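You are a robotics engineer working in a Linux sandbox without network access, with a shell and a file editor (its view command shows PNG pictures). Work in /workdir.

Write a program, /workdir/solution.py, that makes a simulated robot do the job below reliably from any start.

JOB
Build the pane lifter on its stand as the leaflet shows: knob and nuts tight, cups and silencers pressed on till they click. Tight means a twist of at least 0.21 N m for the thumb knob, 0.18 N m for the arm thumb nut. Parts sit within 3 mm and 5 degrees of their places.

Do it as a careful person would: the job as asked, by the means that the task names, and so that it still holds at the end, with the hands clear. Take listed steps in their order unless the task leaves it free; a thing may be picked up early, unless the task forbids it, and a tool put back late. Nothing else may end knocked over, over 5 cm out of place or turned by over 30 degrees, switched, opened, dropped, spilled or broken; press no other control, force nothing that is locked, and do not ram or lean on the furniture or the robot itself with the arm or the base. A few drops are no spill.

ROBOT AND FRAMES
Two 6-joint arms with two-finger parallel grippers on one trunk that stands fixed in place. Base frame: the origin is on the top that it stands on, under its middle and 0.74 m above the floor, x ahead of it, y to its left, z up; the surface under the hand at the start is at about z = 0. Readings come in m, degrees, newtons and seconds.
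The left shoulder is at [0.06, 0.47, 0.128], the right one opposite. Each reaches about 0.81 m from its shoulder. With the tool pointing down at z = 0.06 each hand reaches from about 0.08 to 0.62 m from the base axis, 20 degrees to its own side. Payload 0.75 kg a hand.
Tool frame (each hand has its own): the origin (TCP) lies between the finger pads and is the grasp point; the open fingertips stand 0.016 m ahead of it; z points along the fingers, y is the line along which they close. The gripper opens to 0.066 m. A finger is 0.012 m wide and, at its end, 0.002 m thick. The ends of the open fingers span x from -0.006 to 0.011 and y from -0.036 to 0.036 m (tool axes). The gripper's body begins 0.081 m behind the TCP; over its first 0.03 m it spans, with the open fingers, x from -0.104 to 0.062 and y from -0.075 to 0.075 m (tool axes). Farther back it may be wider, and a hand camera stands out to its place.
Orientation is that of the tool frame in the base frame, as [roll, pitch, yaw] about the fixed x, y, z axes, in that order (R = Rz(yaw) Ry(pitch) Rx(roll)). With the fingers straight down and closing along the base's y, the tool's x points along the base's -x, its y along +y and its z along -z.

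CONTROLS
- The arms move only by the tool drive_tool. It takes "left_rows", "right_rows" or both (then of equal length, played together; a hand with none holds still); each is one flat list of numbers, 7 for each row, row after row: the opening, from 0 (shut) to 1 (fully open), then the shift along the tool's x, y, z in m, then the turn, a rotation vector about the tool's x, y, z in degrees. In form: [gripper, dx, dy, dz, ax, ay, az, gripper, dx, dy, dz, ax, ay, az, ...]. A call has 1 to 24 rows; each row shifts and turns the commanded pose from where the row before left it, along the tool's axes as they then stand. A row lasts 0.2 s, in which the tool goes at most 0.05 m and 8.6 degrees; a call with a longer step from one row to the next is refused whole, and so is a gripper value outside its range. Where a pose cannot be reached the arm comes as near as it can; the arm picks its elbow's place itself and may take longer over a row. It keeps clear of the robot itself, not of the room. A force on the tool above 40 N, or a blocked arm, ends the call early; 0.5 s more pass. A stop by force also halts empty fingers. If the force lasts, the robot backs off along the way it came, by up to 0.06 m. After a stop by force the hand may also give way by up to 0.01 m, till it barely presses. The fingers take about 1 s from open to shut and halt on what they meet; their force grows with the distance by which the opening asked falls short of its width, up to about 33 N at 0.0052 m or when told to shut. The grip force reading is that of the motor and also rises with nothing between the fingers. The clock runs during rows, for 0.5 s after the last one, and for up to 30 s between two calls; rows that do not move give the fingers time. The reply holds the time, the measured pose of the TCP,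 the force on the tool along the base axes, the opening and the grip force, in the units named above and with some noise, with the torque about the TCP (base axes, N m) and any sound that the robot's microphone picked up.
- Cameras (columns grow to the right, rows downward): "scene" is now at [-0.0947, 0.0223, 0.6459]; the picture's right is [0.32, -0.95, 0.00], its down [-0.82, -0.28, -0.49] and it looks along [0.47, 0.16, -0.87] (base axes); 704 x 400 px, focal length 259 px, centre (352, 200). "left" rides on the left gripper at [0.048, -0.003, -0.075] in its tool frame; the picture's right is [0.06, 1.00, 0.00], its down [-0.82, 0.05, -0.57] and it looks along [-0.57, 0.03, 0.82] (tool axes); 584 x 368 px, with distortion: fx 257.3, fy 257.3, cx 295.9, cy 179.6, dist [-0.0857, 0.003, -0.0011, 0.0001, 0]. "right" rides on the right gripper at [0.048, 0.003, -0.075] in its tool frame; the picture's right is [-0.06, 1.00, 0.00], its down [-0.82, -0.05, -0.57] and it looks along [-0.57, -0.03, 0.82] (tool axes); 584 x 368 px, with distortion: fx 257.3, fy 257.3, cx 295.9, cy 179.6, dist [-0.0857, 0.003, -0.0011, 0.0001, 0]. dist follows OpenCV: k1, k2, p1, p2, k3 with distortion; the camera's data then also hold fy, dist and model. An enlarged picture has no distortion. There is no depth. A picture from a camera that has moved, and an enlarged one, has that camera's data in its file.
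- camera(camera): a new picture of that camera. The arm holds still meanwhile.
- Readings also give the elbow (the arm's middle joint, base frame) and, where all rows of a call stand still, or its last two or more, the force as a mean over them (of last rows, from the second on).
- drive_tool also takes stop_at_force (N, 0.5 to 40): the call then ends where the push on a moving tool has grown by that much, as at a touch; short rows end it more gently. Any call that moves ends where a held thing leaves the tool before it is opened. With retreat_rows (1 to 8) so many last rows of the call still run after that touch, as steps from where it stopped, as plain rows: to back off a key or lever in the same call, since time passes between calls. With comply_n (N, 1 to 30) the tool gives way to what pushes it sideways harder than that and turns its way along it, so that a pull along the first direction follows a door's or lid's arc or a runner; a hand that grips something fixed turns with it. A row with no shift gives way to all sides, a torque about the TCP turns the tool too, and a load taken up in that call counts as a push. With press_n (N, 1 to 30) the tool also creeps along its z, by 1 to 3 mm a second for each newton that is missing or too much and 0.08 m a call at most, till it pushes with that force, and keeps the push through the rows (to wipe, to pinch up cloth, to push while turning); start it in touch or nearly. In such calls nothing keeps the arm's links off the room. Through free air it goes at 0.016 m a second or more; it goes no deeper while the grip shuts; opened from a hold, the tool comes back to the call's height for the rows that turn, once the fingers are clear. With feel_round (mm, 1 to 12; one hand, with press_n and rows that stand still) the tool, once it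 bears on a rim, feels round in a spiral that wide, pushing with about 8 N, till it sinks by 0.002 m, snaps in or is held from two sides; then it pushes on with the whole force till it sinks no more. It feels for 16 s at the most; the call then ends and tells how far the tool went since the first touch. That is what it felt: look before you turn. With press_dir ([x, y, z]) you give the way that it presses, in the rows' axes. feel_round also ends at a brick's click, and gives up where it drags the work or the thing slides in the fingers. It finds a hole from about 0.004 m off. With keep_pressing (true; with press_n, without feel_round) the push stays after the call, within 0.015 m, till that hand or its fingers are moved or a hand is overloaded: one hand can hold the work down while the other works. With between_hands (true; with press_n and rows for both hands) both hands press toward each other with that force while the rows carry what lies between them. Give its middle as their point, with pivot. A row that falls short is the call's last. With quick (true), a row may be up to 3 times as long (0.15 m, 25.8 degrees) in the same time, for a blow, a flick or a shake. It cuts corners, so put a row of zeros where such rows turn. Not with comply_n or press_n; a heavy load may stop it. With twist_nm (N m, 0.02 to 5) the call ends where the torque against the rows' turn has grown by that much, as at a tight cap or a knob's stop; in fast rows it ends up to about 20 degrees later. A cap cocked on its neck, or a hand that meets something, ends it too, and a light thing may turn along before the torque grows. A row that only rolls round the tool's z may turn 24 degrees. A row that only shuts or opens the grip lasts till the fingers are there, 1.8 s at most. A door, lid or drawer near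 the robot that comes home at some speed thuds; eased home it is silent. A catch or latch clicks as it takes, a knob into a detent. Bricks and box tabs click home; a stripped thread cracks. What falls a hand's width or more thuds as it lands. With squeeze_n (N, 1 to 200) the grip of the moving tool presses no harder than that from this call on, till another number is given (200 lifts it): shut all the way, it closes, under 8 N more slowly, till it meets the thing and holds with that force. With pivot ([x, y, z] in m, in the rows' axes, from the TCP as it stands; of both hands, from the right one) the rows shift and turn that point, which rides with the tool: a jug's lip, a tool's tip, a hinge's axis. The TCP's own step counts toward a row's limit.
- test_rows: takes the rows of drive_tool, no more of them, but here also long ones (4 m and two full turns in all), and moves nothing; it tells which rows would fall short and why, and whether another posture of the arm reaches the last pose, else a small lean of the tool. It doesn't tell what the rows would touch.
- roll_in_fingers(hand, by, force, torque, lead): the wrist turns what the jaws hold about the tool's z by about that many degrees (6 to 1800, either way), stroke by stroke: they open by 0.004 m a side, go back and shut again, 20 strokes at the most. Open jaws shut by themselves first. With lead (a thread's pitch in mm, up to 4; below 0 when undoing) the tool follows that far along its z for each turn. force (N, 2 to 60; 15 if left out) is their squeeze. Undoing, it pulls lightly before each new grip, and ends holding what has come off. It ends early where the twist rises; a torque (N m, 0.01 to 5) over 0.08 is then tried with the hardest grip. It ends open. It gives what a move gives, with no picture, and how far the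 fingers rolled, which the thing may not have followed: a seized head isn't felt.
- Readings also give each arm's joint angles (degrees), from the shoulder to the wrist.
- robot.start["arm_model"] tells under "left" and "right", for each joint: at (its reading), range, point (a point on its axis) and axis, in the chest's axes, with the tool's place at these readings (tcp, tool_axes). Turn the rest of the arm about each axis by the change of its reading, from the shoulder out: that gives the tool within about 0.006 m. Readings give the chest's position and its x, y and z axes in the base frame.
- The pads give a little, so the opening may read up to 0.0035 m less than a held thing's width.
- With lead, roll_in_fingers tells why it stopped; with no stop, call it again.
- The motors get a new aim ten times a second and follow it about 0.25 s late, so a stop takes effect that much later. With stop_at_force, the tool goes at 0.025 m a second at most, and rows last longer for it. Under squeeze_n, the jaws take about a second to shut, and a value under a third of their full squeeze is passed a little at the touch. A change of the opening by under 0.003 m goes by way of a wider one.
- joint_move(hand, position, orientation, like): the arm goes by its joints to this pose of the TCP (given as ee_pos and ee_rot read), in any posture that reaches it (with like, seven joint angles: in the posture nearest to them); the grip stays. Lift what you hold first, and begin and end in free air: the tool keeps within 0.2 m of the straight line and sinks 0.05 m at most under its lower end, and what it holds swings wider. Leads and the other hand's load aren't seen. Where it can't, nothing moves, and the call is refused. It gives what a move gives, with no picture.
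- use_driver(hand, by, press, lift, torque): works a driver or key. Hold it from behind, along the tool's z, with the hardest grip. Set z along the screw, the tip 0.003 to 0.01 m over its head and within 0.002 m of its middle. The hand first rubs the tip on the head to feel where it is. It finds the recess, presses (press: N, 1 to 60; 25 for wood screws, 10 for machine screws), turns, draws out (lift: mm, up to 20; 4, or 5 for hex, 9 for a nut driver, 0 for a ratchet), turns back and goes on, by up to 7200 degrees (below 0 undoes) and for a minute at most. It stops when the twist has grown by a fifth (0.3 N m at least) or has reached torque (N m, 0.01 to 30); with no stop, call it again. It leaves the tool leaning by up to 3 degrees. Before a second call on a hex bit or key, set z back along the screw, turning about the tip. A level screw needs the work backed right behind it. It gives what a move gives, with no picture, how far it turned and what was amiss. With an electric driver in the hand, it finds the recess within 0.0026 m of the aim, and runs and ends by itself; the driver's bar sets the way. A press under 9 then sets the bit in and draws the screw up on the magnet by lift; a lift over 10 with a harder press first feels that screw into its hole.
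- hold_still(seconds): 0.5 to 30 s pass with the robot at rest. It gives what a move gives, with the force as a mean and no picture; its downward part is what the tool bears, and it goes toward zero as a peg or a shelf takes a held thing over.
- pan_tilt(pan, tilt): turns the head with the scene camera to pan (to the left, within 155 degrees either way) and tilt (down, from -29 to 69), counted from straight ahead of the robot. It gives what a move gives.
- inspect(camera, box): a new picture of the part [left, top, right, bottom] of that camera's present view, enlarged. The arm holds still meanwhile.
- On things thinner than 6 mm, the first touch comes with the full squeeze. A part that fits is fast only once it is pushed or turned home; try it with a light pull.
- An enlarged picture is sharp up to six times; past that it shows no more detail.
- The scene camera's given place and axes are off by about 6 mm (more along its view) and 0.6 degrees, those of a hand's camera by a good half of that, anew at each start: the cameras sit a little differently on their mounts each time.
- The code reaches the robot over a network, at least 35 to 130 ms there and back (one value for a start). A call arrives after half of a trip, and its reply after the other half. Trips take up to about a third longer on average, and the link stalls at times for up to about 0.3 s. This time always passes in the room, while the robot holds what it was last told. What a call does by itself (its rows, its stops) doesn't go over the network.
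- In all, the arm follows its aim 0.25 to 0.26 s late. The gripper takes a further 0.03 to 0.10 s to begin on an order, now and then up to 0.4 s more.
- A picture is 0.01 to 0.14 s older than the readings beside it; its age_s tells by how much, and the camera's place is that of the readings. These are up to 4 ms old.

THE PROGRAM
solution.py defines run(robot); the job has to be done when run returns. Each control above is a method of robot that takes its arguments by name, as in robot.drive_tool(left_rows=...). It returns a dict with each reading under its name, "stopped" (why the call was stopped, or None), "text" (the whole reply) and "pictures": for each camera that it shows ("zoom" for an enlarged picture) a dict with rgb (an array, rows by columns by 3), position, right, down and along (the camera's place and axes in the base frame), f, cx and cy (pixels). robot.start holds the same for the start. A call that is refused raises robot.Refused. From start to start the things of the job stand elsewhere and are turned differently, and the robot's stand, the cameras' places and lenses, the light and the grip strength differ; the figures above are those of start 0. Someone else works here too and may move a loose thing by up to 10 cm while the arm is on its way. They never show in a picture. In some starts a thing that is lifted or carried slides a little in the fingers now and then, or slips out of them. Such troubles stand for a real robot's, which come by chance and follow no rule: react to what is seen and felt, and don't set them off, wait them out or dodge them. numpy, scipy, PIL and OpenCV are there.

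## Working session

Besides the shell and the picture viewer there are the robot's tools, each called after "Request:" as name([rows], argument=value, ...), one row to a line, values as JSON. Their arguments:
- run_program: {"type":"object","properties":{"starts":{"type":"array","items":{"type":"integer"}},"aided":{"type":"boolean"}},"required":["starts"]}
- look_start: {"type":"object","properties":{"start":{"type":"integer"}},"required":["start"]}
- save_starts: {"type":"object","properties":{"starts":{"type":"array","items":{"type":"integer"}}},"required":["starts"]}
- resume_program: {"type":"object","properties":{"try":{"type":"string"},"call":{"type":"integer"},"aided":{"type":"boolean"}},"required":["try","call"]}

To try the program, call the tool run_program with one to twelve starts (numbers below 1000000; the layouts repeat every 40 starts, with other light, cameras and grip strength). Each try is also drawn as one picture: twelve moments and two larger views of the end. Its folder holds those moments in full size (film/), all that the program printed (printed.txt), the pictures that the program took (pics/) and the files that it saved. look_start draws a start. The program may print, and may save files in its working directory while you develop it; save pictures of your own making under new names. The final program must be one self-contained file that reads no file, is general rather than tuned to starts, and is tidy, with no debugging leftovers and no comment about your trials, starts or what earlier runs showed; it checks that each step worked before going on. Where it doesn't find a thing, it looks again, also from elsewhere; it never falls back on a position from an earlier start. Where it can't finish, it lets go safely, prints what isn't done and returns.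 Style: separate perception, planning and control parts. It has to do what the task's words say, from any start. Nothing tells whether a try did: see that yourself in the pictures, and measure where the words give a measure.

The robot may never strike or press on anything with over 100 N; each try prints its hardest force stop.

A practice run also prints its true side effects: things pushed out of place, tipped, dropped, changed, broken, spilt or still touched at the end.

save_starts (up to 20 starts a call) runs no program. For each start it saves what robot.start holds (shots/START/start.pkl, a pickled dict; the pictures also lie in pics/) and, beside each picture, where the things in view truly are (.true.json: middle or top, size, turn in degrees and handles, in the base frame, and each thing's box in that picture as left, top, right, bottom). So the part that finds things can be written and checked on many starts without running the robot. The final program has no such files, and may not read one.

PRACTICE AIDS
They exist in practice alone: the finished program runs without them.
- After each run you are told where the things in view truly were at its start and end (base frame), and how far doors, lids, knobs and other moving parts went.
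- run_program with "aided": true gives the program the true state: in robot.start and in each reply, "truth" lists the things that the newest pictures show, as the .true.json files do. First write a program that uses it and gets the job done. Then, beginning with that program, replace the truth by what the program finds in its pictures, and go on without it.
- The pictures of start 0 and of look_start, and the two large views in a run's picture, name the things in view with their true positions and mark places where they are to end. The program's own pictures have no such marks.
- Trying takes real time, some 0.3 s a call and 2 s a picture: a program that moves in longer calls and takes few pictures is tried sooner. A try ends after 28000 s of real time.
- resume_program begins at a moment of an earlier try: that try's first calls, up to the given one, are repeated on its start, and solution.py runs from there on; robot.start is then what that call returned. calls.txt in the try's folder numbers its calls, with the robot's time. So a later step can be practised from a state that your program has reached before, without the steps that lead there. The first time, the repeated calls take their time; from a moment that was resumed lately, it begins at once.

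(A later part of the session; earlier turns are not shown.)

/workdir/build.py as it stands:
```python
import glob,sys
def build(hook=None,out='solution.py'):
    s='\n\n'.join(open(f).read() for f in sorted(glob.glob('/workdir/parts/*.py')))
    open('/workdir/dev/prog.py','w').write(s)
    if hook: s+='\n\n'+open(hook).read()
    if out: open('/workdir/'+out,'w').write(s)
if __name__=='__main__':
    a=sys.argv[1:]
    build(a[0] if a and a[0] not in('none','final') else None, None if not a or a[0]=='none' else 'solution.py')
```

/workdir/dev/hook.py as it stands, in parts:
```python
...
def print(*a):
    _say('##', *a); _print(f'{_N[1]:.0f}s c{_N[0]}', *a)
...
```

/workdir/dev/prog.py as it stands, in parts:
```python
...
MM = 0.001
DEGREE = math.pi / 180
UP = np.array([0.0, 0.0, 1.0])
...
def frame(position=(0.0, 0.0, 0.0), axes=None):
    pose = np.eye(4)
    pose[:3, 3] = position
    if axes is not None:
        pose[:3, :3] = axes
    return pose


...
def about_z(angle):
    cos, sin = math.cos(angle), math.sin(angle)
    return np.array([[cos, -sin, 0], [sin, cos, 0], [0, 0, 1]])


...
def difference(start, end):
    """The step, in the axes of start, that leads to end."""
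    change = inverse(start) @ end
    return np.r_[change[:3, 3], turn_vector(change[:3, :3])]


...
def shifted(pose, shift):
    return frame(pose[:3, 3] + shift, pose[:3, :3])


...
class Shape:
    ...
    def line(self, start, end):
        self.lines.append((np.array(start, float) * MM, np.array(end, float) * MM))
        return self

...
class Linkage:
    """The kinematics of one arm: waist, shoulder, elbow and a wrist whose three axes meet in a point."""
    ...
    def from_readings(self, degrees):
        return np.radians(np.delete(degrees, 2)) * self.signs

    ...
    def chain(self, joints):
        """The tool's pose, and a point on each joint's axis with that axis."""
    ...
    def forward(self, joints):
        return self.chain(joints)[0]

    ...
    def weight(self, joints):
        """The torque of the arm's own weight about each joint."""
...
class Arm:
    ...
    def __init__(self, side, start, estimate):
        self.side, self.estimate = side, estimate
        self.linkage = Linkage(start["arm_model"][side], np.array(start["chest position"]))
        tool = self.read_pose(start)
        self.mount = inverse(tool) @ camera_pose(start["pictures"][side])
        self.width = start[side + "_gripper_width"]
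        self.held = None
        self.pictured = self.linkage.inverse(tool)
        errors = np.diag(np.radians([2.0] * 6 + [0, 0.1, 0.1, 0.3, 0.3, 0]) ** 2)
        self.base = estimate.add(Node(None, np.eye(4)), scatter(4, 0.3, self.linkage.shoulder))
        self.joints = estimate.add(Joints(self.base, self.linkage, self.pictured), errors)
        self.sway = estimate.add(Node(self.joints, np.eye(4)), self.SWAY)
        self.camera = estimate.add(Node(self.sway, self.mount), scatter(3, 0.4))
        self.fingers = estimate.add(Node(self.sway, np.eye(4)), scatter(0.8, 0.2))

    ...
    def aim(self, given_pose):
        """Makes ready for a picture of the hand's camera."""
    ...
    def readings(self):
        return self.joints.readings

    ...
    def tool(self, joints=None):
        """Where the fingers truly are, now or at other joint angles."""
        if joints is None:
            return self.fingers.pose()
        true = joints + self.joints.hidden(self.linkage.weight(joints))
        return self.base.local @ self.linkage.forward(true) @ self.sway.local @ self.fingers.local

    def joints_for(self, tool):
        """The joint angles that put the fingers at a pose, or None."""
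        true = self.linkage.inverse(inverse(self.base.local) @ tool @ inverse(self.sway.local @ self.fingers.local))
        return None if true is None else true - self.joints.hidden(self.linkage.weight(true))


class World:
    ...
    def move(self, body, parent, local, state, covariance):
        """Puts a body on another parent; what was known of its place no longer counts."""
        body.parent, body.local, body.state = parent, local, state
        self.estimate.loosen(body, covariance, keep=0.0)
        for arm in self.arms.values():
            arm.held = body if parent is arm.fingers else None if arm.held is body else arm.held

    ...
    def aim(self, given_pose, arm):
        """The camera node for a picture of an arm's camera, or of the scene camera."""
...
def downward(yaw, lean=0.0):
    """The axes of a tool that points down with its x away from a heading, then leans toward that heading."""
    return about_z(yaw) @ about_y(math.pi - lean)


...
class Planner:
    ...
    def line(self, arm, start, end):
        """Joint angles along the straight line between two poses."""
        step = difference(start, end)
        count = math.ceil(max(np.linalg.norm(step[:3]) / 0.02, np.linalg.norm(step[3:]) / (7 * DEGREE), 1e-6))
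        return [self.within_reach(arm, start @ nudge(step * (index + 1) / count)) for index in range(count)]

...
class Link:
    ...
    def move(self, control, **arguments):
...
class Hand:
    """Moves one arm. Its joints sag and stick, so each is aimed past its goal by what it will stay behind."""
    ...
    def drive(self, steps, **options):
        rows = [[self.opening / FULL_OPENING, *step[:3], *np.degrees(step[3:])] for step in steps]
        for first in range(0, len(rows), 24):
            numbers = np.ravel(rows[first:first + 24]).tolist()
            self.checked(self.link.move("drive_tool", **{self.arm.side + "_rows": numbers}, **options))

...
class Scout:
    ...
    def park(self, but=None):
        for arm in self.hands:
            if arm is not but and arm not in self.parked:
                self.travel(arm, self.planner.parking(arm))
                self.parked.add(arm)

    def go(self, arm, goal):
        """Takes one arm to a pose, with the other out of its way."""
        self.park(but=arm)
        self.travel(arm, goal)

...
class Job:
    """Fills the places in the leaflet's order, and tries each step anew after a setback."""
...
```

```bash
cd /workdir; cat > dev/plot.py <<'E'
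import numpy as np,cv2
COL=[(0,0,255),(0,160,0),(255,0,0),(0,0,0),(200,0,200),(0,170,170)]
def panel(series,w=480,h=190,xlim=None,ylim=None,title='',line=False):
    im=np.full((h,w,3),255,np.uint8); X=np.concatenate([s[0] for s in series]);Y=np.concatenate([s[1] for s in series])
    xlim=xlim or (X.min(),X.max()); ylim=ylim or (Y.min()-1e-9,Y.max()+1e-9)
    f=lambda x,y:(int(30+(x-xlim[0])/(xlim[1]-xlim[0])*(w-35)),int(h-15-(y-ylim[0])/(ylim[1]-ylim[0])*(h-20)))
    def ticks(a,b):
        st=10**np.floor(np.log10((b-a)/2)); st*=1 if (b-a)/st<8 else 2 if (b-a)/st<14 else 5
        return np.arange(np.ceil(a/st),b/st)*st
    for x in ticks(*xlim): cv2.line(im,f(x,ylim[0]),f(x,ylim[1]),(220,220,220)); cv2.putText(im,'%g'%round(x,3),(f(x,0)[0]-8,h-3),0,.33,(0,0,0))
    for y in ticks(*ylim): cv2.line(im,f(xlim[0],y),f(xlim[1],y),(220,220,220)); cv2.putText(im,'%g'%round(y,3),(0,f(0,y)[1]+3),0,.33,(0,0,0))
    for k,s in enumerate(series):
        P=[f(x,y) for x,y in zip(*s[:2])]
        for p in P: cv2.circle(im,p,2,COL[k%6],-1)
        if line:
            for a,b in zip(P,P[1:]): cv2.line(im,a,b,COL[k%6])
    cv2.putText(im,title,(35,12),0,.4,(0,0,0)); return im
def sheet(ps,cols,out='/tmp/m.png'):
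    ps=ps+[np.zeros_like(ps[0])]*(-len(ps)%cols)
    cv2.imwrite(out,np.vstack([np.hstack(ps[i:i+cols]) for i in range(0,len(ps),cols)])[...,::-1])
E
cat > dev/s1.py <<'E'
import pickle,numpy as np,sys; sys.path.insert(0,'dev')
from plot import *
ps=[]
for i,(s,side) in enumerate([(s,x) for s in (0,11,18) for x in ('left','right')]):
    L=[e for e in pickle.load(open(f'runs/034_start{s}/steps.pkl','rb')) if e['side']==side]
    S=[[],[],[]]
    for r in (.25,.45,.53,.555):
        E=[e for e in L if e['r']==r]
        if not E: continue
        err=np.array([e['err'] for e in E])*1000
        cr=np.degrees([np.abs(e['later']-e['q'])[:3] for e in E if 'later' in e]).mean(0)
        print(s,side,r,len(E),'lat %.2f z %.2f'%(np.sqrt((err[:,:2]**2).sum(1).mean()),np.sqrt((err[:,2]**2).mean())),'creep',cr.round(3),'load',E[0]['load'].round(1))
        for j in range(3): S[j].append(([np.degrees(e['q']-e['q0'])[j] for e in E],[np.degrees(e['aim']-e['q'])[j] for e in E]))
    ps+=[panel(S[j],xlim=(-1.2,1.2),title=f'{s} {side} j{j}') for j in range(3)]
sheet(ps,3)
E
python3 dev/s1.py
```

```text
0 left 0.25 34 lat 0.66 z 0.64 creep [0.035 0.059 0.104] load [ 0.   2.7  3.4 -0.   0.  -0. ]
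0 left 0.45 34 lat 0.63 z 1.01 creep [0.031 0.05  0.086] load [ 0.   6.4  3.5 -0.   0.  -0. ]
0 left 0.53 34 lat 0.76 z 1.12 creep [0.014 0.071 0.103] load [0.  7.8 3.5 0.  0.  0. ]
0 left 0.555 34 lat 0.72 z 1.80 creep [0.015 0.091 0.121] load [0.  8.3 3.5 0.  0.  0. ]
0 right 0.25 34 lat 0.67 z 0.59 creep [0.02  0.036 0.09 ] load [0.  2.7 3.4 0.  0.  0. ]
0 right 0.45 34 lat 0.76 z 0.74 creep [0.012 0.062 0.098] load [ 0.   6.4  3.5 -0.   0.  -0. ]
0 right 0.53 34 lat 0.78 z 1.09 creep [0.009 0.079 0.124] load [ 0.   7.8  3.5 -0.   0.  -0. ]
0 right 0.555 34 lat 0.74 z 1.32 creep [0.025 0.078 0.128] load [ 0.   8.3  3.5 -0.   0.  -0. ]
11 left 0.25 34 lat 0.77 z 0.57 creep [0.022 0.037 0.065] load [ 0.   2.7  3.4 -0.   0.  -0. ]
11 left 0.45 34 lat 0.90 z 0.61 creep [0.02  0.129 0.155] load [ 0.   6.4  3.5 -0.  -0.   0. ]
11 left 0.53 34 lat 0.71 z 0.84 creep [0.016 0.125 0.184] load [0.  7.8 3.5 0.  0.  0. ]
11 left 0.555 34 lat 0.75 z 0.60 creep [0.017 0.093 0.18 ] load [0.  8.3 3.5 0.  0.  0. ]
11 right 0.25 34 lat 0.51 z 0.45 creep [0.03  0.042 0.103] load [0.  2.7 3.4 0.  0.  0. ]
11 right 0.45 34 lat 0.93 z 0.50 creep [0.013 0.05  0.07 ] load [0.  6.4 3.5 0.  0.  0. ]
11 right 0.53 34 lat 0.71 z 0.67 creep [0.013 0.081 0.101] load [ 0.   7.8  3.5 -0.   0.  -0. ]
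11 right 0.555 34 lat 0.83 z 1.08 creep [0.015 0.083 0.081] load [ 0.   8.3  3.5 -0.   0.  -0. ]
18 left 0.25 34 lat 0.69 z 0.55 creep [0.042 0.073 0.08 ] load [ 0.   2.7  3.4 -0.   0.  -0. ]
18 left 0.45 34 lat 0.64 z 0.66 creep [0.007 0.107 0.162] load [0.  6.4 3.5 0.  0.  0. ]
18 left 0.53 34 lat 0.65 z 1.23 creep [0.008 0.089 0.153] load [0.  7.8 3.5 0.  0.  0. ]
18 left 0.555 34 lat 0.80 z 1.21 creep [0.015 0.116 0.219] load [0.  8.3 3.5 0.  0.  0. ]
18 right 0.25 34 lat 0.59 z 0.46 creep [0.013 0.049 0.088] load [ 0.   2.7  3.4 -0.  -0.   0. ]
18 right 0.45 34 lat 0.76 z 0.66 creep [0.014 0.138 0.218] load [0.  6.4 3.5 0.  0.  0. ]
18 right 0.53 34 lat 0.71 z 0.79 creep [0.016 0.054 0.121] load [ 0.   7.8  3.5 -0.   0.  -0. ]
18 right 0.555 34 lat 0.61 z 1.48 creep [0.008 0.075 0.18 ] load [ 0.   8.3  3.5 -0.   0.  -0. ]
```

View /tmp/m.png

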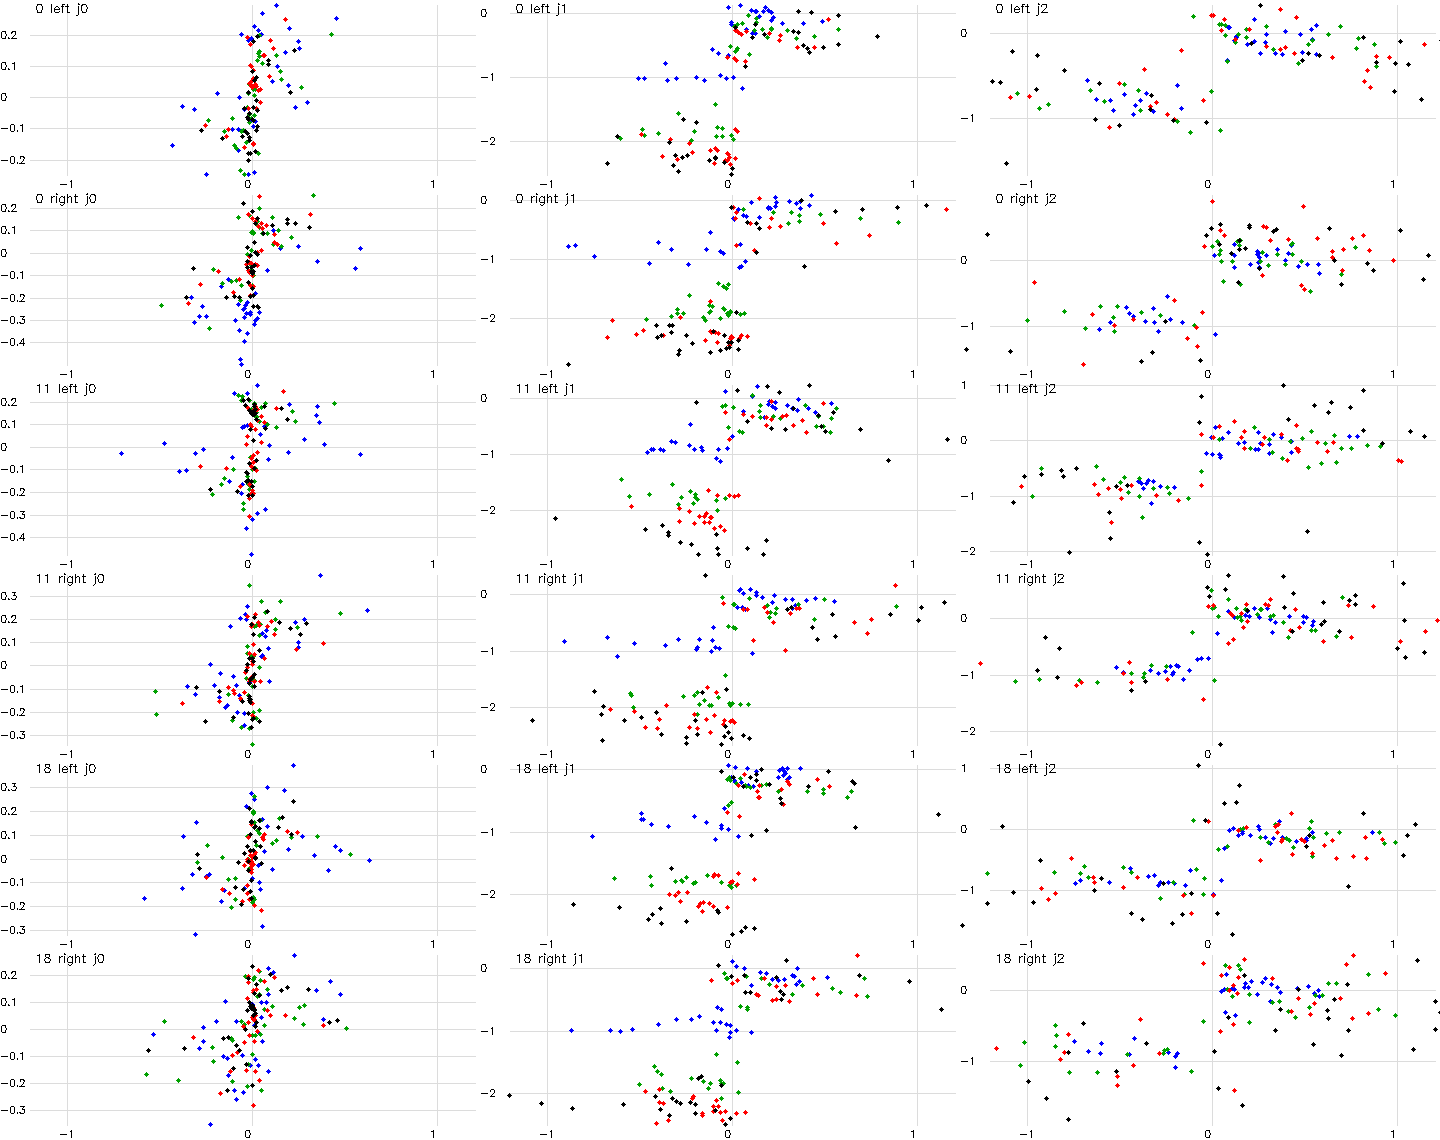

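```bash
cd /workdir; cat > dev/s2.py <<'E'
import pickle,numpy as np,sys; sys.path.insert(0,'dev')
np.set_printoptions(precision=4,suppress=True,linewidth=200)
L=pickle.load(open(f'runs/034_start11/steps.pkl','rb'))
R=[e['rep'] for e in L if 'rep' in e and e['side']=='left']
print(R[0]['text'][:900])
for r in R[:8]: print(r['right_ee_pos'],r['right_ee_rot'],r['right_joint angles'],r['right_elbow'],r['chest position'])
for k in ('right_ee_pos','right_ee_rot','right_joint angles','right_elbow','right_ft_force','right_ft_torque','chest position'):
    a=np.array([r[k] for r in R]); a=np.where((a<-170)&('rot' in k),a+360,a); print(k,a.std(0))
E
python3 dev/s2.py
```

```text
time: 13.4
left_ee_pos: [0.2949, 0.3845, 0.1409]
left_ee_rot: [180.0, 0.0, 159.6]
left_ft_force: [6.0, -3.1, 0.0]
left_mean force: [6.36, -2.91, 0.95]
left_ft_torque: [0.15, 0.07, -0.04]
left_gripper_width: 0.0659
left_grasp_force: 0.1
left_joint angles: [20.0, -17.9, 0.0, 125.6, 0.0, 72.4, -0.5]
left_elbow: [0.0266, 0.4803, 0.431]
right_ee_pos: [0.3208, -0.4706, 0.3005]
right_ee_rot: [179.9, 0.2, -179.8]
right_ft_force: [5.6, -1.2, 2.9]
right_mean force: [5.32, 0.43, 4.08]
right_ft_torque: [0.05, 0.25, 0.01]
right_gripper_width: 0.066
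right_grasp_force: 0.0
right_joint angles: [-0.2, -17.2, 0.0, 94.1, 0.1, 103.0, -0.4]
right_elbow: [0.0265, -0.4687, 0.4319]
chest position: [0.0001, -0.0, 0.1278]
chest axes: [[1.0, 0.0, 0.0], [0.0, 1.0, 0.0], [0.0, 0.0, 1.0]]
head pan, tilt: [-6.1, 58.4]
[0.3208, -0.4706, 0.3005] [179.9, 0.2, -179.8] [-0.2, -17.2, 0.0, 94.1, 0.1, 103.0, -0.4] [0.0265, -0.4687, 0.4319] [0.0001, -0.0, 0.1278]
[0.3206, -0.4707, 0.3004] [179.9, 0.2, -179.8] [-0.2, -17.3, 0.0, 94.2, 0.1, 102.9, -0.4] [0.0265, -0.4687, 0.4319] [0.0001, -0.0, 0.1278]
[0.3204, -0.4707, 0.3005] [179.9, 0.2, -179.8] [-0.2, -17.3, 0.0, 94.3, 0.1, 102.9, -0.4] [0.0295, -0.4705, 0.43] [0.0001, -0.0, 0.1278]
[0.3203, -0.4708, 0.3005] [179.9, 0.3, -179.9] [-0.2, -17.4, 0.0, 94.3, 0.1, 102.9, -0.4] [0.0295, -0.4705, 0.43] [0.0001, -0.0, 0.1278]
[0.3202, -0.4708, 0.3005] [180.0, 0.3, -179.9] [-0.2, -17.4, 0.0, 94.3, 0.0, 102.9, -0.4] [0.0295, -0.4705, 0.43] [0.0001, -0.0, 0.1278]
[0.3201, -0.4709, 0.3006] [180.0, 0.3, -179.9] [-0.2, -17.5, 0.0, 94.3, 0.0, 102.9, -0.4] [0.0295, -0.4705, 0.43] [0.0001, -0.0, 0.1278]
[0.3201, -0.4709, 0.3007] [-180.0, 0.4, -179.9] [-0.2, -17.5, 0.0, 94.3, 0.0, 102.8, -0.4] [0.0295, -0.4705, 0.43] [0.0001, -0.0, 0.1278]
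[0.32, -0.4709, 0.3007] [-180.0, 0.4, -179.9] [-0.2, -17.5, 0.0, 94.3, 0.0, 102.8, -0.4] [0.0295, -0.4705, 0.43] [0.0001, -0.0, 0.1278]
right_ee_pos [0.0004 0.0001 0.0002]
right_ee_rot [0.0331 0.0988 0.0291]
right_joint angles [0.     0.1057 0.     0.0384 0.0331 0.0483 0.    ]
right_elbow [0.0007 0.0004 0.0007]
right_ft_force [1.4562 0.4369 0.9327]
right_ft_torque [0.0206 0.0569 0.0176]
chest position [0. 0. 0.]
```

```bash
cd /workdir; cat > dev/s3.py <<'E'
import pickle,numpy as np,sys; sys.path.insert(0,'dev')
from plot import *
from prog import *
np.set_printoptions(precision=2,suppress=True,linewidth=200)
L=[e for s in (0,11,18) for e in pickle.load(open(f'runs/034_start{s}/steps.pkl','rb')) if 'later' in e]
ps=[]
for j in range(5):
    S=[[e for e in L if e['r']==r] for r in (.25,.45,.53,.555)]
    f=lambda E,a,b:[np.degrees(e[a]-e[b])[j] for e in E]
    ps+=[panel([(f(E,'q','q0'),f(E,'later','q')) for E in S],title=f'j{j} later vs moved',xlim=(-1.5,1.5)),panel([(f(E,'aim','a0'),f(E,'later','q')) for E in S],title='later vs aim change'),panel([(f(E,'later','q0'),f(E,'aim','later')) for E in S],title='final lag vs moved',xlim=(-1.5,1.5))]
sheet(ps,3)
st=pickle.load(open('shots/0/start.pkl','rb'))
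for side in ('left','right'):
    K=Linkage(st['arm_model'][side],np.array(st['chest position']))
    print(K.shoulder*1000,K.upper*1000,K.fore*1000,K.hand*1000,np.degrees(K.crank))
    for r in (.25,.45,.53,.555):
        D=[]
        for e in L[:64]:
            if e['side']==side and e['r']==r:
                p=e['rep']; q=K.from_readings(p[side+'_joint angles']); T=frame(p[side+'_ee_pos'],Rotation.from_euler('xyz',p[side+'_ee_rot'],degrees=True).as_matrix())
                D.append(difference(K.forward(q),T)*np.r_[[1000]*3,[57.3]*3])
        print(side,r,np.mean(D,0),np.std(D,0))
print(open('runs/034_start0/calls.txt').read()[:330].replace('\n','|'))
E
python3 dev/s3.py
```

```text
[ 60.2 469.9 127.9] 305.92830859533086 299.9349929568072 199.723458812429 11.222281926504255
left 0.25 [ 0.1  -0.09  0.05  0.01 -0.01 -0.03] [0.22 0.2  0.17 0.03 0.06 0.03]
left 0.45 [ 0.13 -0.08 -0.01 -0.   -0.04 -0.02] [0.11 0.34 0.29 0.   0.05 0.03]
left 0.53 [ 0.01 -0.15 -0.28  0.   -0.09 -0.07] [0.08 0.25 0.27 0.   0.08 0.04]
left 0.555 [ 0.12 -0.19 -0.04 -0.   -0.05 -0.04] [0.17 0.25 0.25 0.   0.05 0.05]
[  60.2 -470.1  127.9] 305.84867173162615 300.0674924079581 199.72566184644376 11.22153294544552
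right 0.25 [ 0.09  0.22 -0.14  0.   -0.06  0.04] [0.17 0.19 0.27 0.   0.05 0.06]
right 0.45 [ 0.    0.13 -0.13  0.   -0.04  0.04] [0.13 0.34 0.18 0.   0.05 0.04]
right 0.53 [-0.05  0.23 -0.16 -0.   -0.05  0.05] [0.22 0.24 0.24 0.   0.07 0.05]
right 0.555 [-0.12  0.06 -0.25 -0.   -0.09  0.06] [0.14 0.22 0.35 0.   0.08 0.05]
1 0.9 s joint_move|2 4.5 s drive_tool|3 5.3 s joint_move|4 8.8 s drive_tool|5 11.2 s drive_tool|6 12.1 s joint_move|7 12.9 s joint_move|8 13.7 s joint_move|9 14.4 s joint_move|10 16.5 s hold_still|11 17.3 s joint_move|12 18.1 s joint_move|13 18.8 s joint_move|14 19.6 s joint_move|15 21.7 s hold_still|16 22.5 s joint_move|17 23.3
```

View /tmp/m.png

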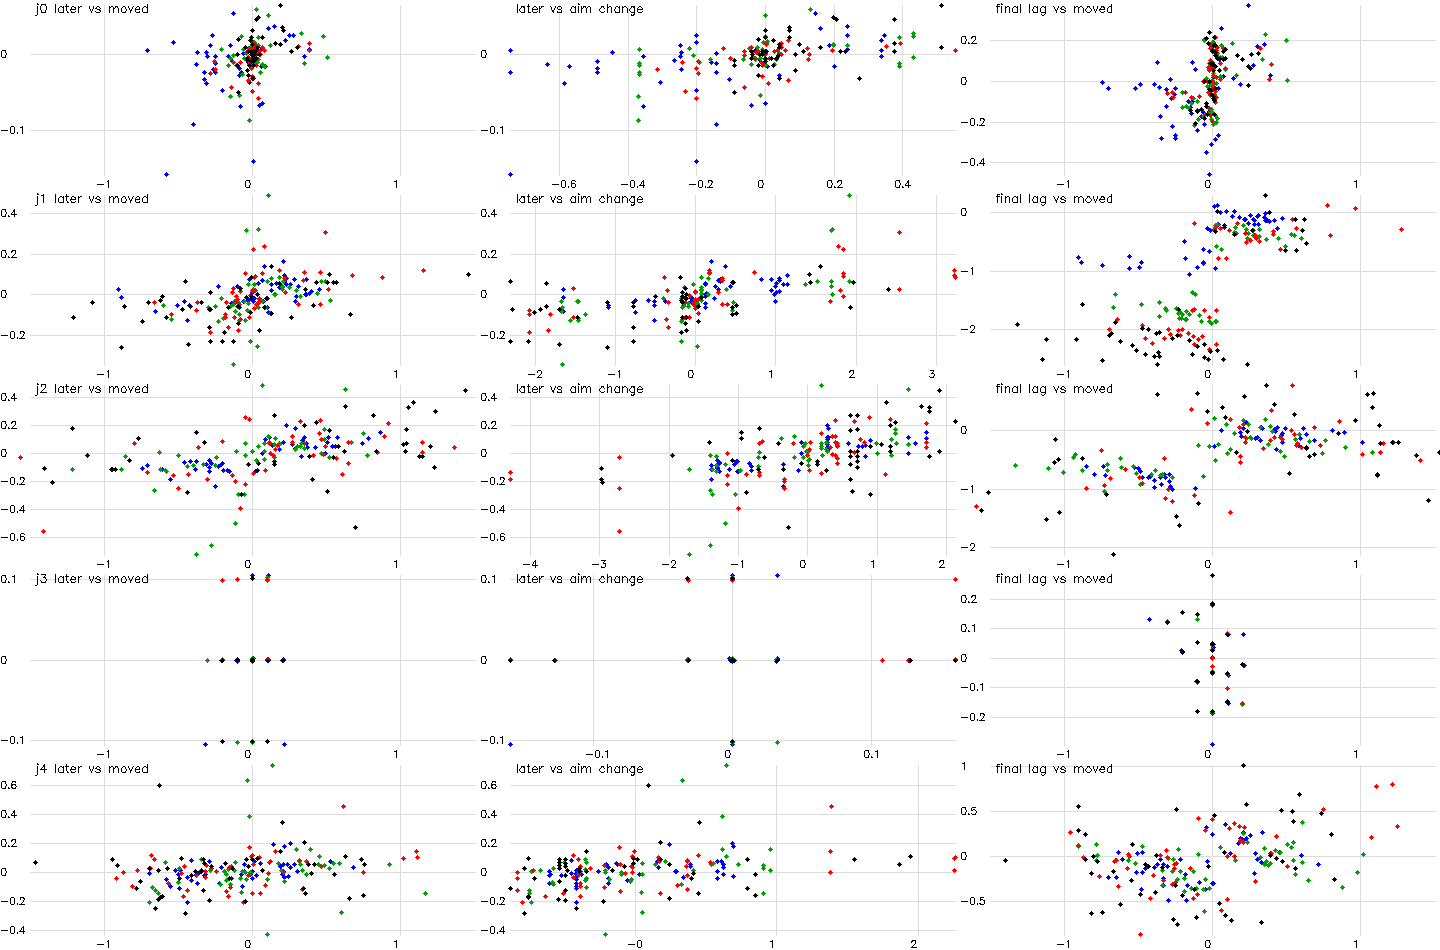

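```bash
cd /workdir; cat > dev/s4.py <<'E'
import pickle,numpy as np,sys; sys.path.insert(0,'dev')
from plot import *
from prog import *
np.set_printoptions(precision=2,suppress=True,linewidth=200)
L=[e for s in (0,11,18) for e in pickle.load(open(f'runs/034_start{s}/steps.pkl','rb'))]
def res(e):
    w=np.sign(e['q']-e['q0']); return np.degrees(e['aim']-e['q']-Hand.SAG*e['load']-w*(Hand.PLAY+Hand.PLAY_PER_LOAD*np.abs(e['load'])))
for r in (.25,.45,.53,.555):
    R=np.array([res(e) for e in L if e['r']==r and np.all(np.abs(e['q']-e['q0'])[[1,2,4]]>.08*DEGREE)])[:,[1,2,4]]
    print(r,len(R),R.mean(0),R.std(0),np.corrcoef(R.T)[[0,0,1],[1,2,2]])
for e in [e for e in L if e['r']==.53][:34]:
    print(np.degrees(e['goal']-e['q0'])[:5],np.degrees(e['aim']-e['a0'])[:5],np.degrees(e['q']-e['q0'])[:5],np.degrees(e['aim']-e['q'])[:5],e['err']*1000, np.degrees(e['later']-e['q'])[:5] if 'later' in e else '')
E
python3 dev/s4.py
```

```text
0.25 113 [-0.07  0.05 -0.01] [0.19 0.13 0.15] [-0.4   0.46 -0.62]
0.45 105 [-0.04  0.09 -0.04] [0.13 0.25 0.2 ] [-0.61  0.59 -0.71]
0.53 126 [ 0.03 -0.02  0.04] [0.26 0.32 0.25] [-0.75  0.53 -0.85]
0.555 149 [-0.01 -0.    0.02] [0.45 0.5  0.36] [-0.69  0.63 -0.93]
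[ 0.17 -0.28 -1.51  0.1   1.99] [ 0.2  -1.67 -2.54  0.08  2.4 ] [ 0.11 -0.1  -1.97  0.1   2.27] [ 0.16 -2.34 -0.57  0.08 -0.07] [-0.22 -0.74  0.7 ] 
[ 0.06 -0.22  0.9  -0.   -0.68] [ 0.   -0.03  1.44 -0.03 -0.81] [ 0.09 -0.49  1.25 -0.   -0.86] [ 0.07 -1.88 -0.38  0.05 -0.02] [-0.02  0.66  0.7 ] 
[-0.03  0.24  0.08  0.   -0.23] [-0.04  1.78  0.43  0.   -0.41] [-0.02  0.2   0.12  0.1  -0.12] [ 0.05 -0.3  -0.07 -0.05 -0.31] [0.18 0.66 0.2 ] 
[-0.01  0.02  0.39 -0.1  -0.51] [-0.01 -0.39  0.43 -0.13 -0.4 ] [-0.01  0.01  0.65 -0.   -0.66] [ 0.04 -0.7  -0.29 -0.18 -0.05] [ 0.18  0.46 -1.3 ] [-0.01  0.09 -0.07 -0.    0.09]
[ 0.01 -0.1   0.23 -0.1  -0.33] [ 0.01 -1.47  0.42  0.   -0.4 ] [ 0.02 -0.12  0.44 -0.3  -0.42] [ 0.04 -2.13 -0.24  0.12 -0.11] [-0.72  0.06 -0.9 ] 
[-0.01  0.    0.2   0.2  -0.31] [-0.01  0.35  0.41  0.16 -0.39] [-0.    0.02  0.37  0.2  -0.49] [ 0.04 -1.81 -0.2   0.08 -0.02] [ 0.08 -0.04 -1.  ] 
[-0.01 -0.03  0.24 -0.   -0.21] [-0.01 -0.01  0.4  -0.03 -0.39] [-0.01  0.02 -0.01 -0.   -0.02] [ 0.04 -1.84  0.21  0.05 -0.39] [ 0.08 -0.14  0.8 ] 
[-0.   -0.06  0.64 -0.   -0.58] [-0.   -0.37  0.4  -0.   -0.39] [ 0.   -0.08  0.89 -0.   -0.81] [ 0.04 -2.13 -0.28  0.05  0.03] [-0.02  0.06 -1.1 ] [ 0.01 -0.12  0.12 -0.   -0.1 ]
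[ 0.01 -0.11 -0.09  0.    0.3 ] [ 0.01 -0.25 -0.72  0.    0.37] [-0.01 -0.23 -0.3   0.    0.43] [ 0.05 -2.03 -0.82  0.05  0.07] [-0.04 -0.3   2.24] 
[-0.04  0.09  0.43 -0.   -0.33] [-0.19  1.78  1.22 -0.   -0.59] [ 0.01  0.03  0.84 -0.   -0.67] [-0.15 -0.29 -0.43  0.05  0.14] [ 0.3   0.39 -1.56] 
[-0.04  0.26 -1.06 -0.    0.8 ] [ 0.01  0.2  -1.66 -0.    0.86] [ 0.01  0.44 -1.39  0.    1.05] [-0.15 -0.53 -0.7   0.05 -0.05] [ 0.52 -0.04  0.05] 
[-0.24 -0.46  1.04 -0.   -0.68] [-0.19 -2.08  1.71 -0.   -0.83] [-0.25 -0.38  1.14  0.1  -0.87] [-0.09 -2.23 -0.13 -0.05 -0.02] [ 0.36 -0.14 -1.29] [-0.01 -0.08  0.08 -0.   -0.  ]
[ 0.18  0.19 -0.7  -0.1   0.51] [ 0.36  2.   -1.52 -0.13  0.72] [ 0.1   0.25 -0.98 -0.1   0.73] [ 0.18 -0.41 -0.74 -0.08 -0.02] [-0.57 -0.55  0.89] 
[ 0.33 -0.23  0.7  -0.   -0.47] [ 0.24 -1.97  1.41  0.03 -0.65] [ 0.18 -0.22  0.95 -0.   -0.74] [ 0.25 -2.16 -0.29 -0.05  0.07] [-1.19 -0.7  -1.47] 
[ 0.1   0.26 -0.82 -0.    0.55] [-0.05  2.08 -1.56  0.    0.68] [ 0.06  0.26 -1.09 -0.    0.73] [ 0.13 -0.35 -0.75 -0.05  0.02] [-0.13 -0.43  1.45] 
[ 0.04  0.17 -0.06  0.   -0.01] [-0.04  0.17 -0.33  0.   -0.01] [-0.01  0.35 -0.5   0.    0.15] [ 0.1  -0.53 -0.59 -0.05 -0.14] [ 0.08 -1.03  0.65] [ 0.    0.11 -0.25  0.    0.14]
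[ 0.03  0.15 -0.04  0.   -0.01] [-0.01  0.43 -0.04  0.    0.14] [ 0.01  0.07 -0.17 -0.   -0.11] [ 0.09 -0.27 -0.21 -0.05 -0.03] [ 0.14 -0.78  1.41] 
[-0.03 -0.    0.24  0.    0.06] [-0.06 -0.44  0.42  0.    0.29] [ 0.04 -0.03  0.85 -0.1  -0.12] [-0.01 -0.69 -0.64  0.05  0.39] [-0.37  1.42 -2.96] 
[-0.17  0.   -0.64  0.1   0.24] [-0.25 -0.02 -1.03  0.13  0.05] [-0.14  0.02 -0.56  0.1   0.33] [-0.12 -0.74 -1.11  0.08  0.1 ] [-0.08  0.64 -0.63] 
[ 0.   -0.1   0.04 -0.   -0.14] [ 0.07 -1.53  0.32 -0.03 -0.44] [-0.02 -0.02 -0.37  0.1  -0.31] [-0.03 -2.24 -0.42 -0.05 -0.02] [ 1.03 -1.7   1.37] [-0.03 -0.11  0.05  0.   -0.03]
[-0.01 -0.05  0.67 -0.1  -0.02] [-0.01 -0.08  1.11 -0.13 -0.02] [ 0.02 -0.02  0.37 -0.1   0.06] [-0.03 -2.18  0.28 -0.08 -0.07] [ 0.63 -0.52  1.37] 
[-0.13 -0.08  0.28 -0.    0.  ] [-0.19 -0.05 -0.03  0.03  0.  ] [-0.13  0.02  0.2  -0.    0.08] [-0.1  -2.26  0.05 -0.05 -0.15] [-0.    0.01 -0.5 ] 
[ 0.07 -0.05  0.26  0.   -0.32] [ 0.27  0.05  0.19  0.   -0.37] [-0.03 -0.09  0.39  0.1  -0.4 ] [ 0.19 -2.11 -0.16 -0.15 -0.11] [-0.53 -0.1  -0.26] 
[ 0.03  0.78 -1.85 -0.1   1.07] [-0.1   2.54 -2.72 -0.03  1.38] [-0.01  0.52 -1.56 -0.1   0.75] [ 0.1  -0.08 -1.32 -0.08  0.52] [-0.27 -0.28  0.99] [-0.01  0.03 -0.03  0.    0.  ]
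[-0.    0.09 -0.01 -0.    0.21] [-0.05 -0.15  0.46  0.03 -0.11] [ 0.03  0.03 -0.05 -0.1   0.02] [ 0.02 -0.28 -0.79  0.05  0.39] [ 0.37 -0.71  0.84] 
[ 0.01 -0.06  0.17  0.1   0.19] [ 0.01 -1.94  0.92  0.13 -0.  ] [-0.   -0.02  0.29  0.2   0.33] [ 0.03 -2.2  -0.15 -0.02  0.06] [-0.21  0.92 -0.95] 
[ 0.02 -0.16  0.11 -0.1  -0.25] [ 0.02 -0.13  0.23 -0.16 -0.5 ] [ 0.02 -0.04  0.05  0.   -0.01] [ 0.04 -2.29  0.03 -0.18 -0.43] [ 0.01  0.69 -0.84] 
[ 0.06 -0.2   0.25 -0.1  -0.34] [ 0.12 -0.08  0.19 -0.   -0.11] [-0.01 -0.01  0.   -0.    0.01] [ 0.17 -2.35  0.21 -0.18 -0.55] [-0.45  0.2  -0.5 ] [-0.01 -0.   -0.15  0.    0.05]
[ 0.09 -0.16  0.26 -0.1  -0.3 ] [ 0.02  0.03 -0.13  0.    0.1 ] [ 0.06 -0.03  0.07 -0.2  -0.14] [ 0.13 -2.3   0.17  0.02 -0.36] [-0.54 -0.41 -0.22] 
[-0.   -0.41  0.67  0.1  -0.36] [-0.08 -0.27  0.47  0.16 -0.19] [ 0.   -0.3   0.45  0.   -0.26] [ 0.05 -2.27  0.19  0.18 -0.3 ] [-0.08 -0.48  0.07] 
[ 0.01 -0.14  0.28  0.1  -0.14] [ 0.01 -0.03  0.06  0.   -0.04] [ 0.   -0.34  0.82  0.   -0.49] [ 0.06 -1.96 -0.57  0.18  0.15] [-0.67  0.37 -1.04] 
[ 0.01  0.07 -0.19  0.1   0.13] [ 0.01  1.69 -0.65  0.    0.18] [ 0.04  0.05 -0.2   0.1   0.05] [ 0.03 -0.33 -1.02  0.08  0.27] [ 0.4  -0.1   0.22] [-0.04 -0.04  0.08  0.1  -0.15]
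[ 0.04  0.03 -0.17 -0.1   0.33] [ 0.03 -0.38 -0.09 -0.16  0.11] [-0.    0.07 -0.33 -0.    0.36] [ 0.1  -0.74 -0.86 -0.18  0.17] [ 0.19 -0.41  0.56] 
[-0.11  0.11 -0.17 -0.1   0.16] [-0.31  0.51 -0.34  0.    0.19] [-0.05  0.02 -0.24 -0.1   0.12] [-0.16 -0.26 -0.96 -0.08  0.23] [ 0.66 -0.05  1.24] 
```

```bash
cd /workdir; cat > dev/hook_steps.py <<'E'
import pickle, re
def _aim(self, aim):
    step = difference(self.linkage.forward(self.aim), self.linkage.forward(aim))
    self.drive([step] + [np.zeros(6)] * _Z[0]); self.aim = aim
_Z = [0]
def run(robot):
    J = Job(robot); W = J.world; S = J.scout; log = []; rng = np.random.default_rng(1)
    S.park(); Hand.set_aim = _aim
    arm = W.arms['right']; hand = J.hands[arm]
    if abs(robot.start['head pan, tilt'][0] - 18.9) < 0.1:
        P = []
        def probe(tag, start, way, n=23):
            rows = [[0.7, *np.r_[(d := difference(arm.linkage.forward(hand.aim), start))[:3], np.degrees(d[3:])]]] + [[0.7, *(start[:3, :3].T @ way * 0.008), 0, 0, 0]] * n
            P.append((tag, start, way, robot.test_rows(right_rows=np.ravel(rows).tolist())['text']))
        for az in (-60, 0, 90):
            for roll in (0, 45, 90, 135, 160, -90):
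                for lean in (0, 20, -20, 40, -40):
                    out = about_z(az * DEGREE)[:, 0]
                    probe((az, roll, lean), frame(arm.linkage.shoulder * (1, 1, 0) + out * 0.28 + UP * 0.025, downward((az + roll) * DEGREE, lean * DEGREE)), -out)
        for az in (0, -45, -90):
            for roll in (0, 90, 180, -90):
                out = about_z(az * DEGREE)[:, 0]
                probe(('pole', az, roll), frame(out * 0.24 + UP * 0.025, downward((az + roll) * DEGREE)), -out)
        pickle.dump(P, open('probe.pkl', 'wb'))
    for arm, hand in J.hands.items():
        side = np.sign(arm.linkage.shoulder[1]); _Z[0] = 0 if side > 0 else 2
        for r, yaw in ((0.45, -50), (0.555, -65)):
            yaw = yaw * side * DEGREE
            base = frame(arm.linkage.shoulder * (1, 1, 0) + (r * math.cos(yaw), r * math.sin(yaw), 0.135), downward(yaw))
            S.go(arm, base); goal = base
            for k in range(40):
                if k < 8: goal = shifted(base, UP * (12 - 2 * k) * MM)
                else: goal = shifted(goal, rng.normal(size=3) * rng.choice([0.3, 0.8, 2]) * MM - 0.3 * (goal - base)[:3, 3])
                q = arm.joints_for(goal); q0 = arm.readings.copy(); a0 = hand.aim.copy()
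                if q is None: continue
                hand.step(goal, learn=False)
                e = dict(side=arm.side, r=r, goal=q, q0=q0, a0=a0, aim=hand.aim.copy(), q=arm.readings.copy(), load=arm.linkage.weight(q), err=(arm.tool() - goal)[:3, 3])
                if k % 4 == 3:
                    rep = S.link.move('hold_still', seconds=1.5); e['later'] = arm.readings.copy(); e['rep'] = {a: b for a, b in rep.items() if a != 'pictures'}
                log.append(e)
    pickle.dump(log, open('steps.pkl', 'wb'))
E
python3 build.py dev/hook_steps.py
```

```text
(no output)
```

Request:
run_program(starts=[0,11])

```text
start 0: the program ran to its end; ended at 270 s after 311 calls; force stops 0; side effects: none; picture: runs/035_start0/film.png
truly, at the start (base frame, m): main beam middle [0.145, 0.222, 0.018], turned 86.0 degrees; vacuum ejector middle [0.374, 0.522, 0.011], turned 156.0 degrees; cross arm middle [0.273, 0.279, 0.025], turned 71.0 degrees; buffer sleeve middle [0.243, 0.215, 0.012], turned -53.0 degrees; buffer sleeve middle [0.187, 0.01, 0.012], turned -57.0 degrees; cross arm middle [0.416, 0.401, 0.025], turned -94.0 degrees; buffer sleeve middle [0.153, -0.116, 0.012], turned -128.0 degrees; buffer sleeve middle [0.393, -0.07, 0.012], turned 33.0 degrees; thumb knob middle [0.306, -0.303, 0.01], turned -143.0 degrees; arm thumb nut middle [0.319, -0.102, 0.008], turned -72.0 degrees; exhaust silencer middle [0.09, -0.242, 0.016], turned 66.0 degrees; bellows suction cup middle [0.282, -0.201, 0.016], turned 81.0 degrees; bellows suction cup middle [0.377, -0.208, 0.016], turned -33.0 degrees; arm thumb nut middle [0.386, -0.141, 0.008], turned 142.0 degrees; exhaust silencer middle [0.367, -0.03, 0.016], turned -77.0 degrees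; bellows suction cup middle [0.634, -0.216, 0.016], turned -55.0 degrees
truly, at the end (base frame, m): main beam middle [0.145, 0.222, 0.018], turned 86.0 degrees; vacuum ejector middle [0.374, 0.522, 0.011], turned 156.0 degrees; cross arm middle [0.273, 0.279, 0.025], turned 71.0 degrees; buffer sleeve middle [0.243, 0.215, 0.012], turned -53.0 degrees; buffer sleeve middle [0.187, 0.01, 0.012], turned -57.0 degrees; cross arm middle [0.416, 0.401, 0.025], turned -94.0 degrees; buffer sleeve middle [0.153, -0.116, 0.012], turned -128.0 degrees; buffer sleeve middle [0.393, -0.07, 0.012], turned 33.0 degrees; thumb knob middle [0.306, -0.303, 0.01], turned -143.0 degrees; arm thumb nut middle [0.319, -0.102, 0.008], turned -72.0 degrees; exhaust silencer middle [0.09, -0.242, 0.016], turned 66.0 degrees; bellows suction cup middle [0.282, -0.201, 0.016], turned 81.0 degrees; bellows suction cup middle [0.377, -0.208, 0.016], turned -33.0 degrees; arm thumb nut middle [0.386, -0.141, 0.008], turned 142.0 degrees; exhaust silencer middle [0.367, -0.03, 0.016], turned -77.0 degrees; bellows suction cup middle [0.634, -0.216, 0.016], turned -55.0 degrees

start 11: the program ran to its end; ended at 261 s after 209 calls; force stops 0; side effects: none; picture: runs/035_start11/film.png
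truly, at the start (base frame, m): main beam middle [0.139, -0.007, 0.018], turned -64.0 degrees; vacuum ejector middle [0.247, 0.466, 0.011], turned -107.0 degrees; cross arm middle [0.393, 0.2, 0.025], turned 103.0 degrees; buffer sleeve middle [0.263, -0.154, 0.012], turned -117.0 degrees; buffer sleeve middle [0.413, -0.343, 0.012], turned -59.0 degrees; cross arm middle [0.187, 0.313, 0.025], turned 67.0 degrees; buffer sleeve middle [0.066, -0.297, 0.012], turned 164.0 degrees; buffer sleeve middle [0.276, -0.24, 0.012], turned 116.0 degrees; thumb knob middle [0.433, -0.26, 0.01], turned -10.0 degrees; arm thumb nut middle [0.372, 0.06, 0.008], turned 47.0 degrees; exhaust silencer middle [0.368, -0.027, 0.016], turned -30.0 degrees; bellows suction cup middle [0.246, -0.327, 0.016], turned 74.0 degrees; bellows suction cup middle [0.225, -0.469, 0.016], turned 79.0 degrees; arm thumb nut middle [0.182, -0.17, 0.008], turned -77.0 degrees; exhaust silencer middle [0.13, -0.3, 0.016], turned -45.0 degrees; bellows suction cup middle [0.346, -0.129, 0.016], turned 4.0 degrees
truly, at the end (base frame, m): main beam middle [0.139, -0.007, 0.018], turned -64.0 degrees; vacuum ejector middle [0.247, 0.466, 0.011], turned -107.0 degrees; cross arm middle [0.393, 0.2, 0.025], turned 103.0 degrees; buffer sleeve middle [0.263, -0.154, 0.012], turned -117.0 degrees; cross arm middle [0.187, 0.313, 0.025], turned 67.0 degrees; buffer sleeve middle [0.066, -0.297, 0.012], turned 164.0 degrees; buffer sleeve middle [0.276, -0.24, 0.012], turned 116.0 degrees; arm thumb nut middle [0.372, 0.06, 0.008], turned 47.0 degrees; exhaust silencer middle [0.368, -0.027, 0.016], turned -30.0 degrees; bellows suction cup middle [0.246, -0.327, 0.016], turned 74.0 degrees; bellows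 suction cup middle [0.225, -0.469, 0.016], turned 79.0 degrees; arm thumb nut middle [0.182, -0.17, 0.008], turned -77.0 degrees; exhaust silencer middle [0.13, -0.3, 0.016], turned -45.0 degrees; bellows suction cup middle [0.346, -0.129, 0.016], turned 4.0 degrees; leaflet middle [0.581, 0.025, 0.133], turned -89.0 degrees
```

```bash
cd /workdir; cat > dev/s4.py <<'E'
import pickle,numpy as np,sys,glob; sys.path.insert(0,'dev')
from plot import *
from prog import *
np.set_printoptions(precision=2,suppress=True,linewidth=200)
L=[e for f in glob.glob(f'runs/{sys.argv[1]}_start*/steps.pkl') for e in pickle.load(open(f,'rb'))]
def res(e):
    w=np.sign(e['q']-e['q0']); return np.degrees(e['aim']-e['q']-Hand.SAG*e['load']-w*(Hand.PLAY+Hand.PLAY_PER_LOAD*np.abs(e['load'])))
for side in ('left','right'):
  for r in (.45,.555):
    E=[e for e in L if e['r']==r and e['side']==side]; err=np.array([e['err'] for e in E])*1000
    R=np.array([res(e) for e in E if np.all(np.abs(e['q']-e['q0'])[[1,2,4]]>.08*DEGREE)])[:,[1,2,4]]
    print(side,r,len(R),R.mean(0),R.std(0),np.corrcoef(R.T)[[0,0,1],[1,2,2]],'lat %.2f z %.2f'%(np.sqrt((err[:,:2]**2).sum(1).mean()),np.sqrt((err[:,2]**2).mean())),np.degrees([np.abs(e['later']-e['q'])[:3] for e in E if 'later' in e]).mean(0))
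ps=[]
for side in ('left','right'):
  for j in (0,1,2,4):
    S=[[e for e in L if e['r']==r and e['side']==side] for r in (.45,.555)]
    f=lambda E,a,b:[np.degrees(e[a]-e[b])[j] for e in E]
    ps+=[panel([(f(E,'q','q0'),f(E,'aim','q')) for E in S],title=f'{side} j{j} lag vs moved',xlim=(-1.5,1.5),w=360,h=260)]
sheet(ps,4)
E
python3 dev/s4.py 035; python3 -c "
import pickle
P=pickle.load(open('runs/035_start0/probe.pkl','rb'))
for p in P[:3]+P[-2:]: print(p[0],p[3][:330])"
```

```text
left 0.45 43 [0.   0.   0.07] [0.19 0.26 0.19] [-0.64  0.17 -0.54] lat 1.13 z 1.11 [0.01 0.05 0.08]
left 0.555 61 [-0.06 -0.05  0.04] [0.52 0.58 0.39] [-0.63  0.68 -0.89] lat 1.04 z 1.91 [0.03 0.15 0.25]
right 0.45 29 [ 0.07 -0.    0.02] [0.36 0.27 0.25] [-0.58  0.43 -0.69] lat 1.03 z 0.85 [0.01 0.05 0.07]
right 0.555 58 [ 0.02 -0.1   0.08] [0.58 0.69 0.4 ] [-0.74  0.67 -0.92] lat 1.00 z 1.58 [0.01 0.08 0.11]
(-60, 0, 0) right hand would fall short: row 20, 21, 22, 23, 24 (row 20: the arm would meet the robot's body; short by 0.01 m and 0.0 degrees; no clear posture reaches the last pose from here)
(-60, 0, 20) right hand would fall short: row 12, 13, 14, 15, 16, 17, 18, 19, 20, 21, 22, 23, 24 (row 12: the arm would meet the robot's body; short by 0.006 m and 0.0 degrees; no clear posture reaches the last pose from here)
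(-60, 0, -20) right hand would fall short: row 22, 23, 24 (row 22: the arm would meet the robot's body; short by 0.009 m and 0.0 degrees; no clear posture reaches the last pose from here)
('pole', -90, 180) right hand would fall short: row 15, 16, 17, 18, 19, 20, 21, 22, 23, 24 (row 15: the arm would meet the robot's body; short by 0.006 m and 0.0 degrees; no clear posture reaches the last pose from here; it does with the tool turned by [0.0, 15.0, 0.0] degrees about the base axes)
('pole', -90, -90) right hand would fall short: row 19, 20, 21, 22, 23, 24 (row 19: the arm would meet the robot's body; short by 0.009 m and 0.0 degrees; no clear posture reaches the last pose from here)
```

```bash
cd /workdir; cat > dev/s5.py <<'E'
import pickle,numpy as np,sys,glob; sys.path.insert(0,'dev')
from plot import *
from prog import *
np.set_printoptions(precision=2,suppress=True,linewidth=200)
L=[e for f in glob.glob(f'runs/034_start*/steps.pkl') for e in pickle.load(open(f,'rb')) if 'rep' in e]
st=pickle.load(open('shots/0/start.pkl','rb')); K={s:Linkage(st['arm_model'][s],np.array(st['chest position'])) for s in ('left','right')}
for e in L:
    s=e['side']; T,P,A=K[s].chain(e['later']); F=np.array(e['rep'][s+'_mean force']); M=np.array(e['rep'][s+'_ft_torque'])
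    e['tau']=-(np.cross(A,T[:3,3]-P)@F+A@M); e['lag']=np.degrees(e['aim']-e['later']-Hand.SAG*e['load'])
ps=[]
for j in range(6):
    S=[[e for e in L if e['r']==r] for r in (.25,.45,.53,.555)]
    ps+=[panel([([e['lag'][j] for e in E],[e['tau'][j] for e in E]) for E in S],title=f'j{j} torque vs lag',h=330)]
sheet(ps,3)
E
python3 dev/s5.py
```

```text
(no output)
```

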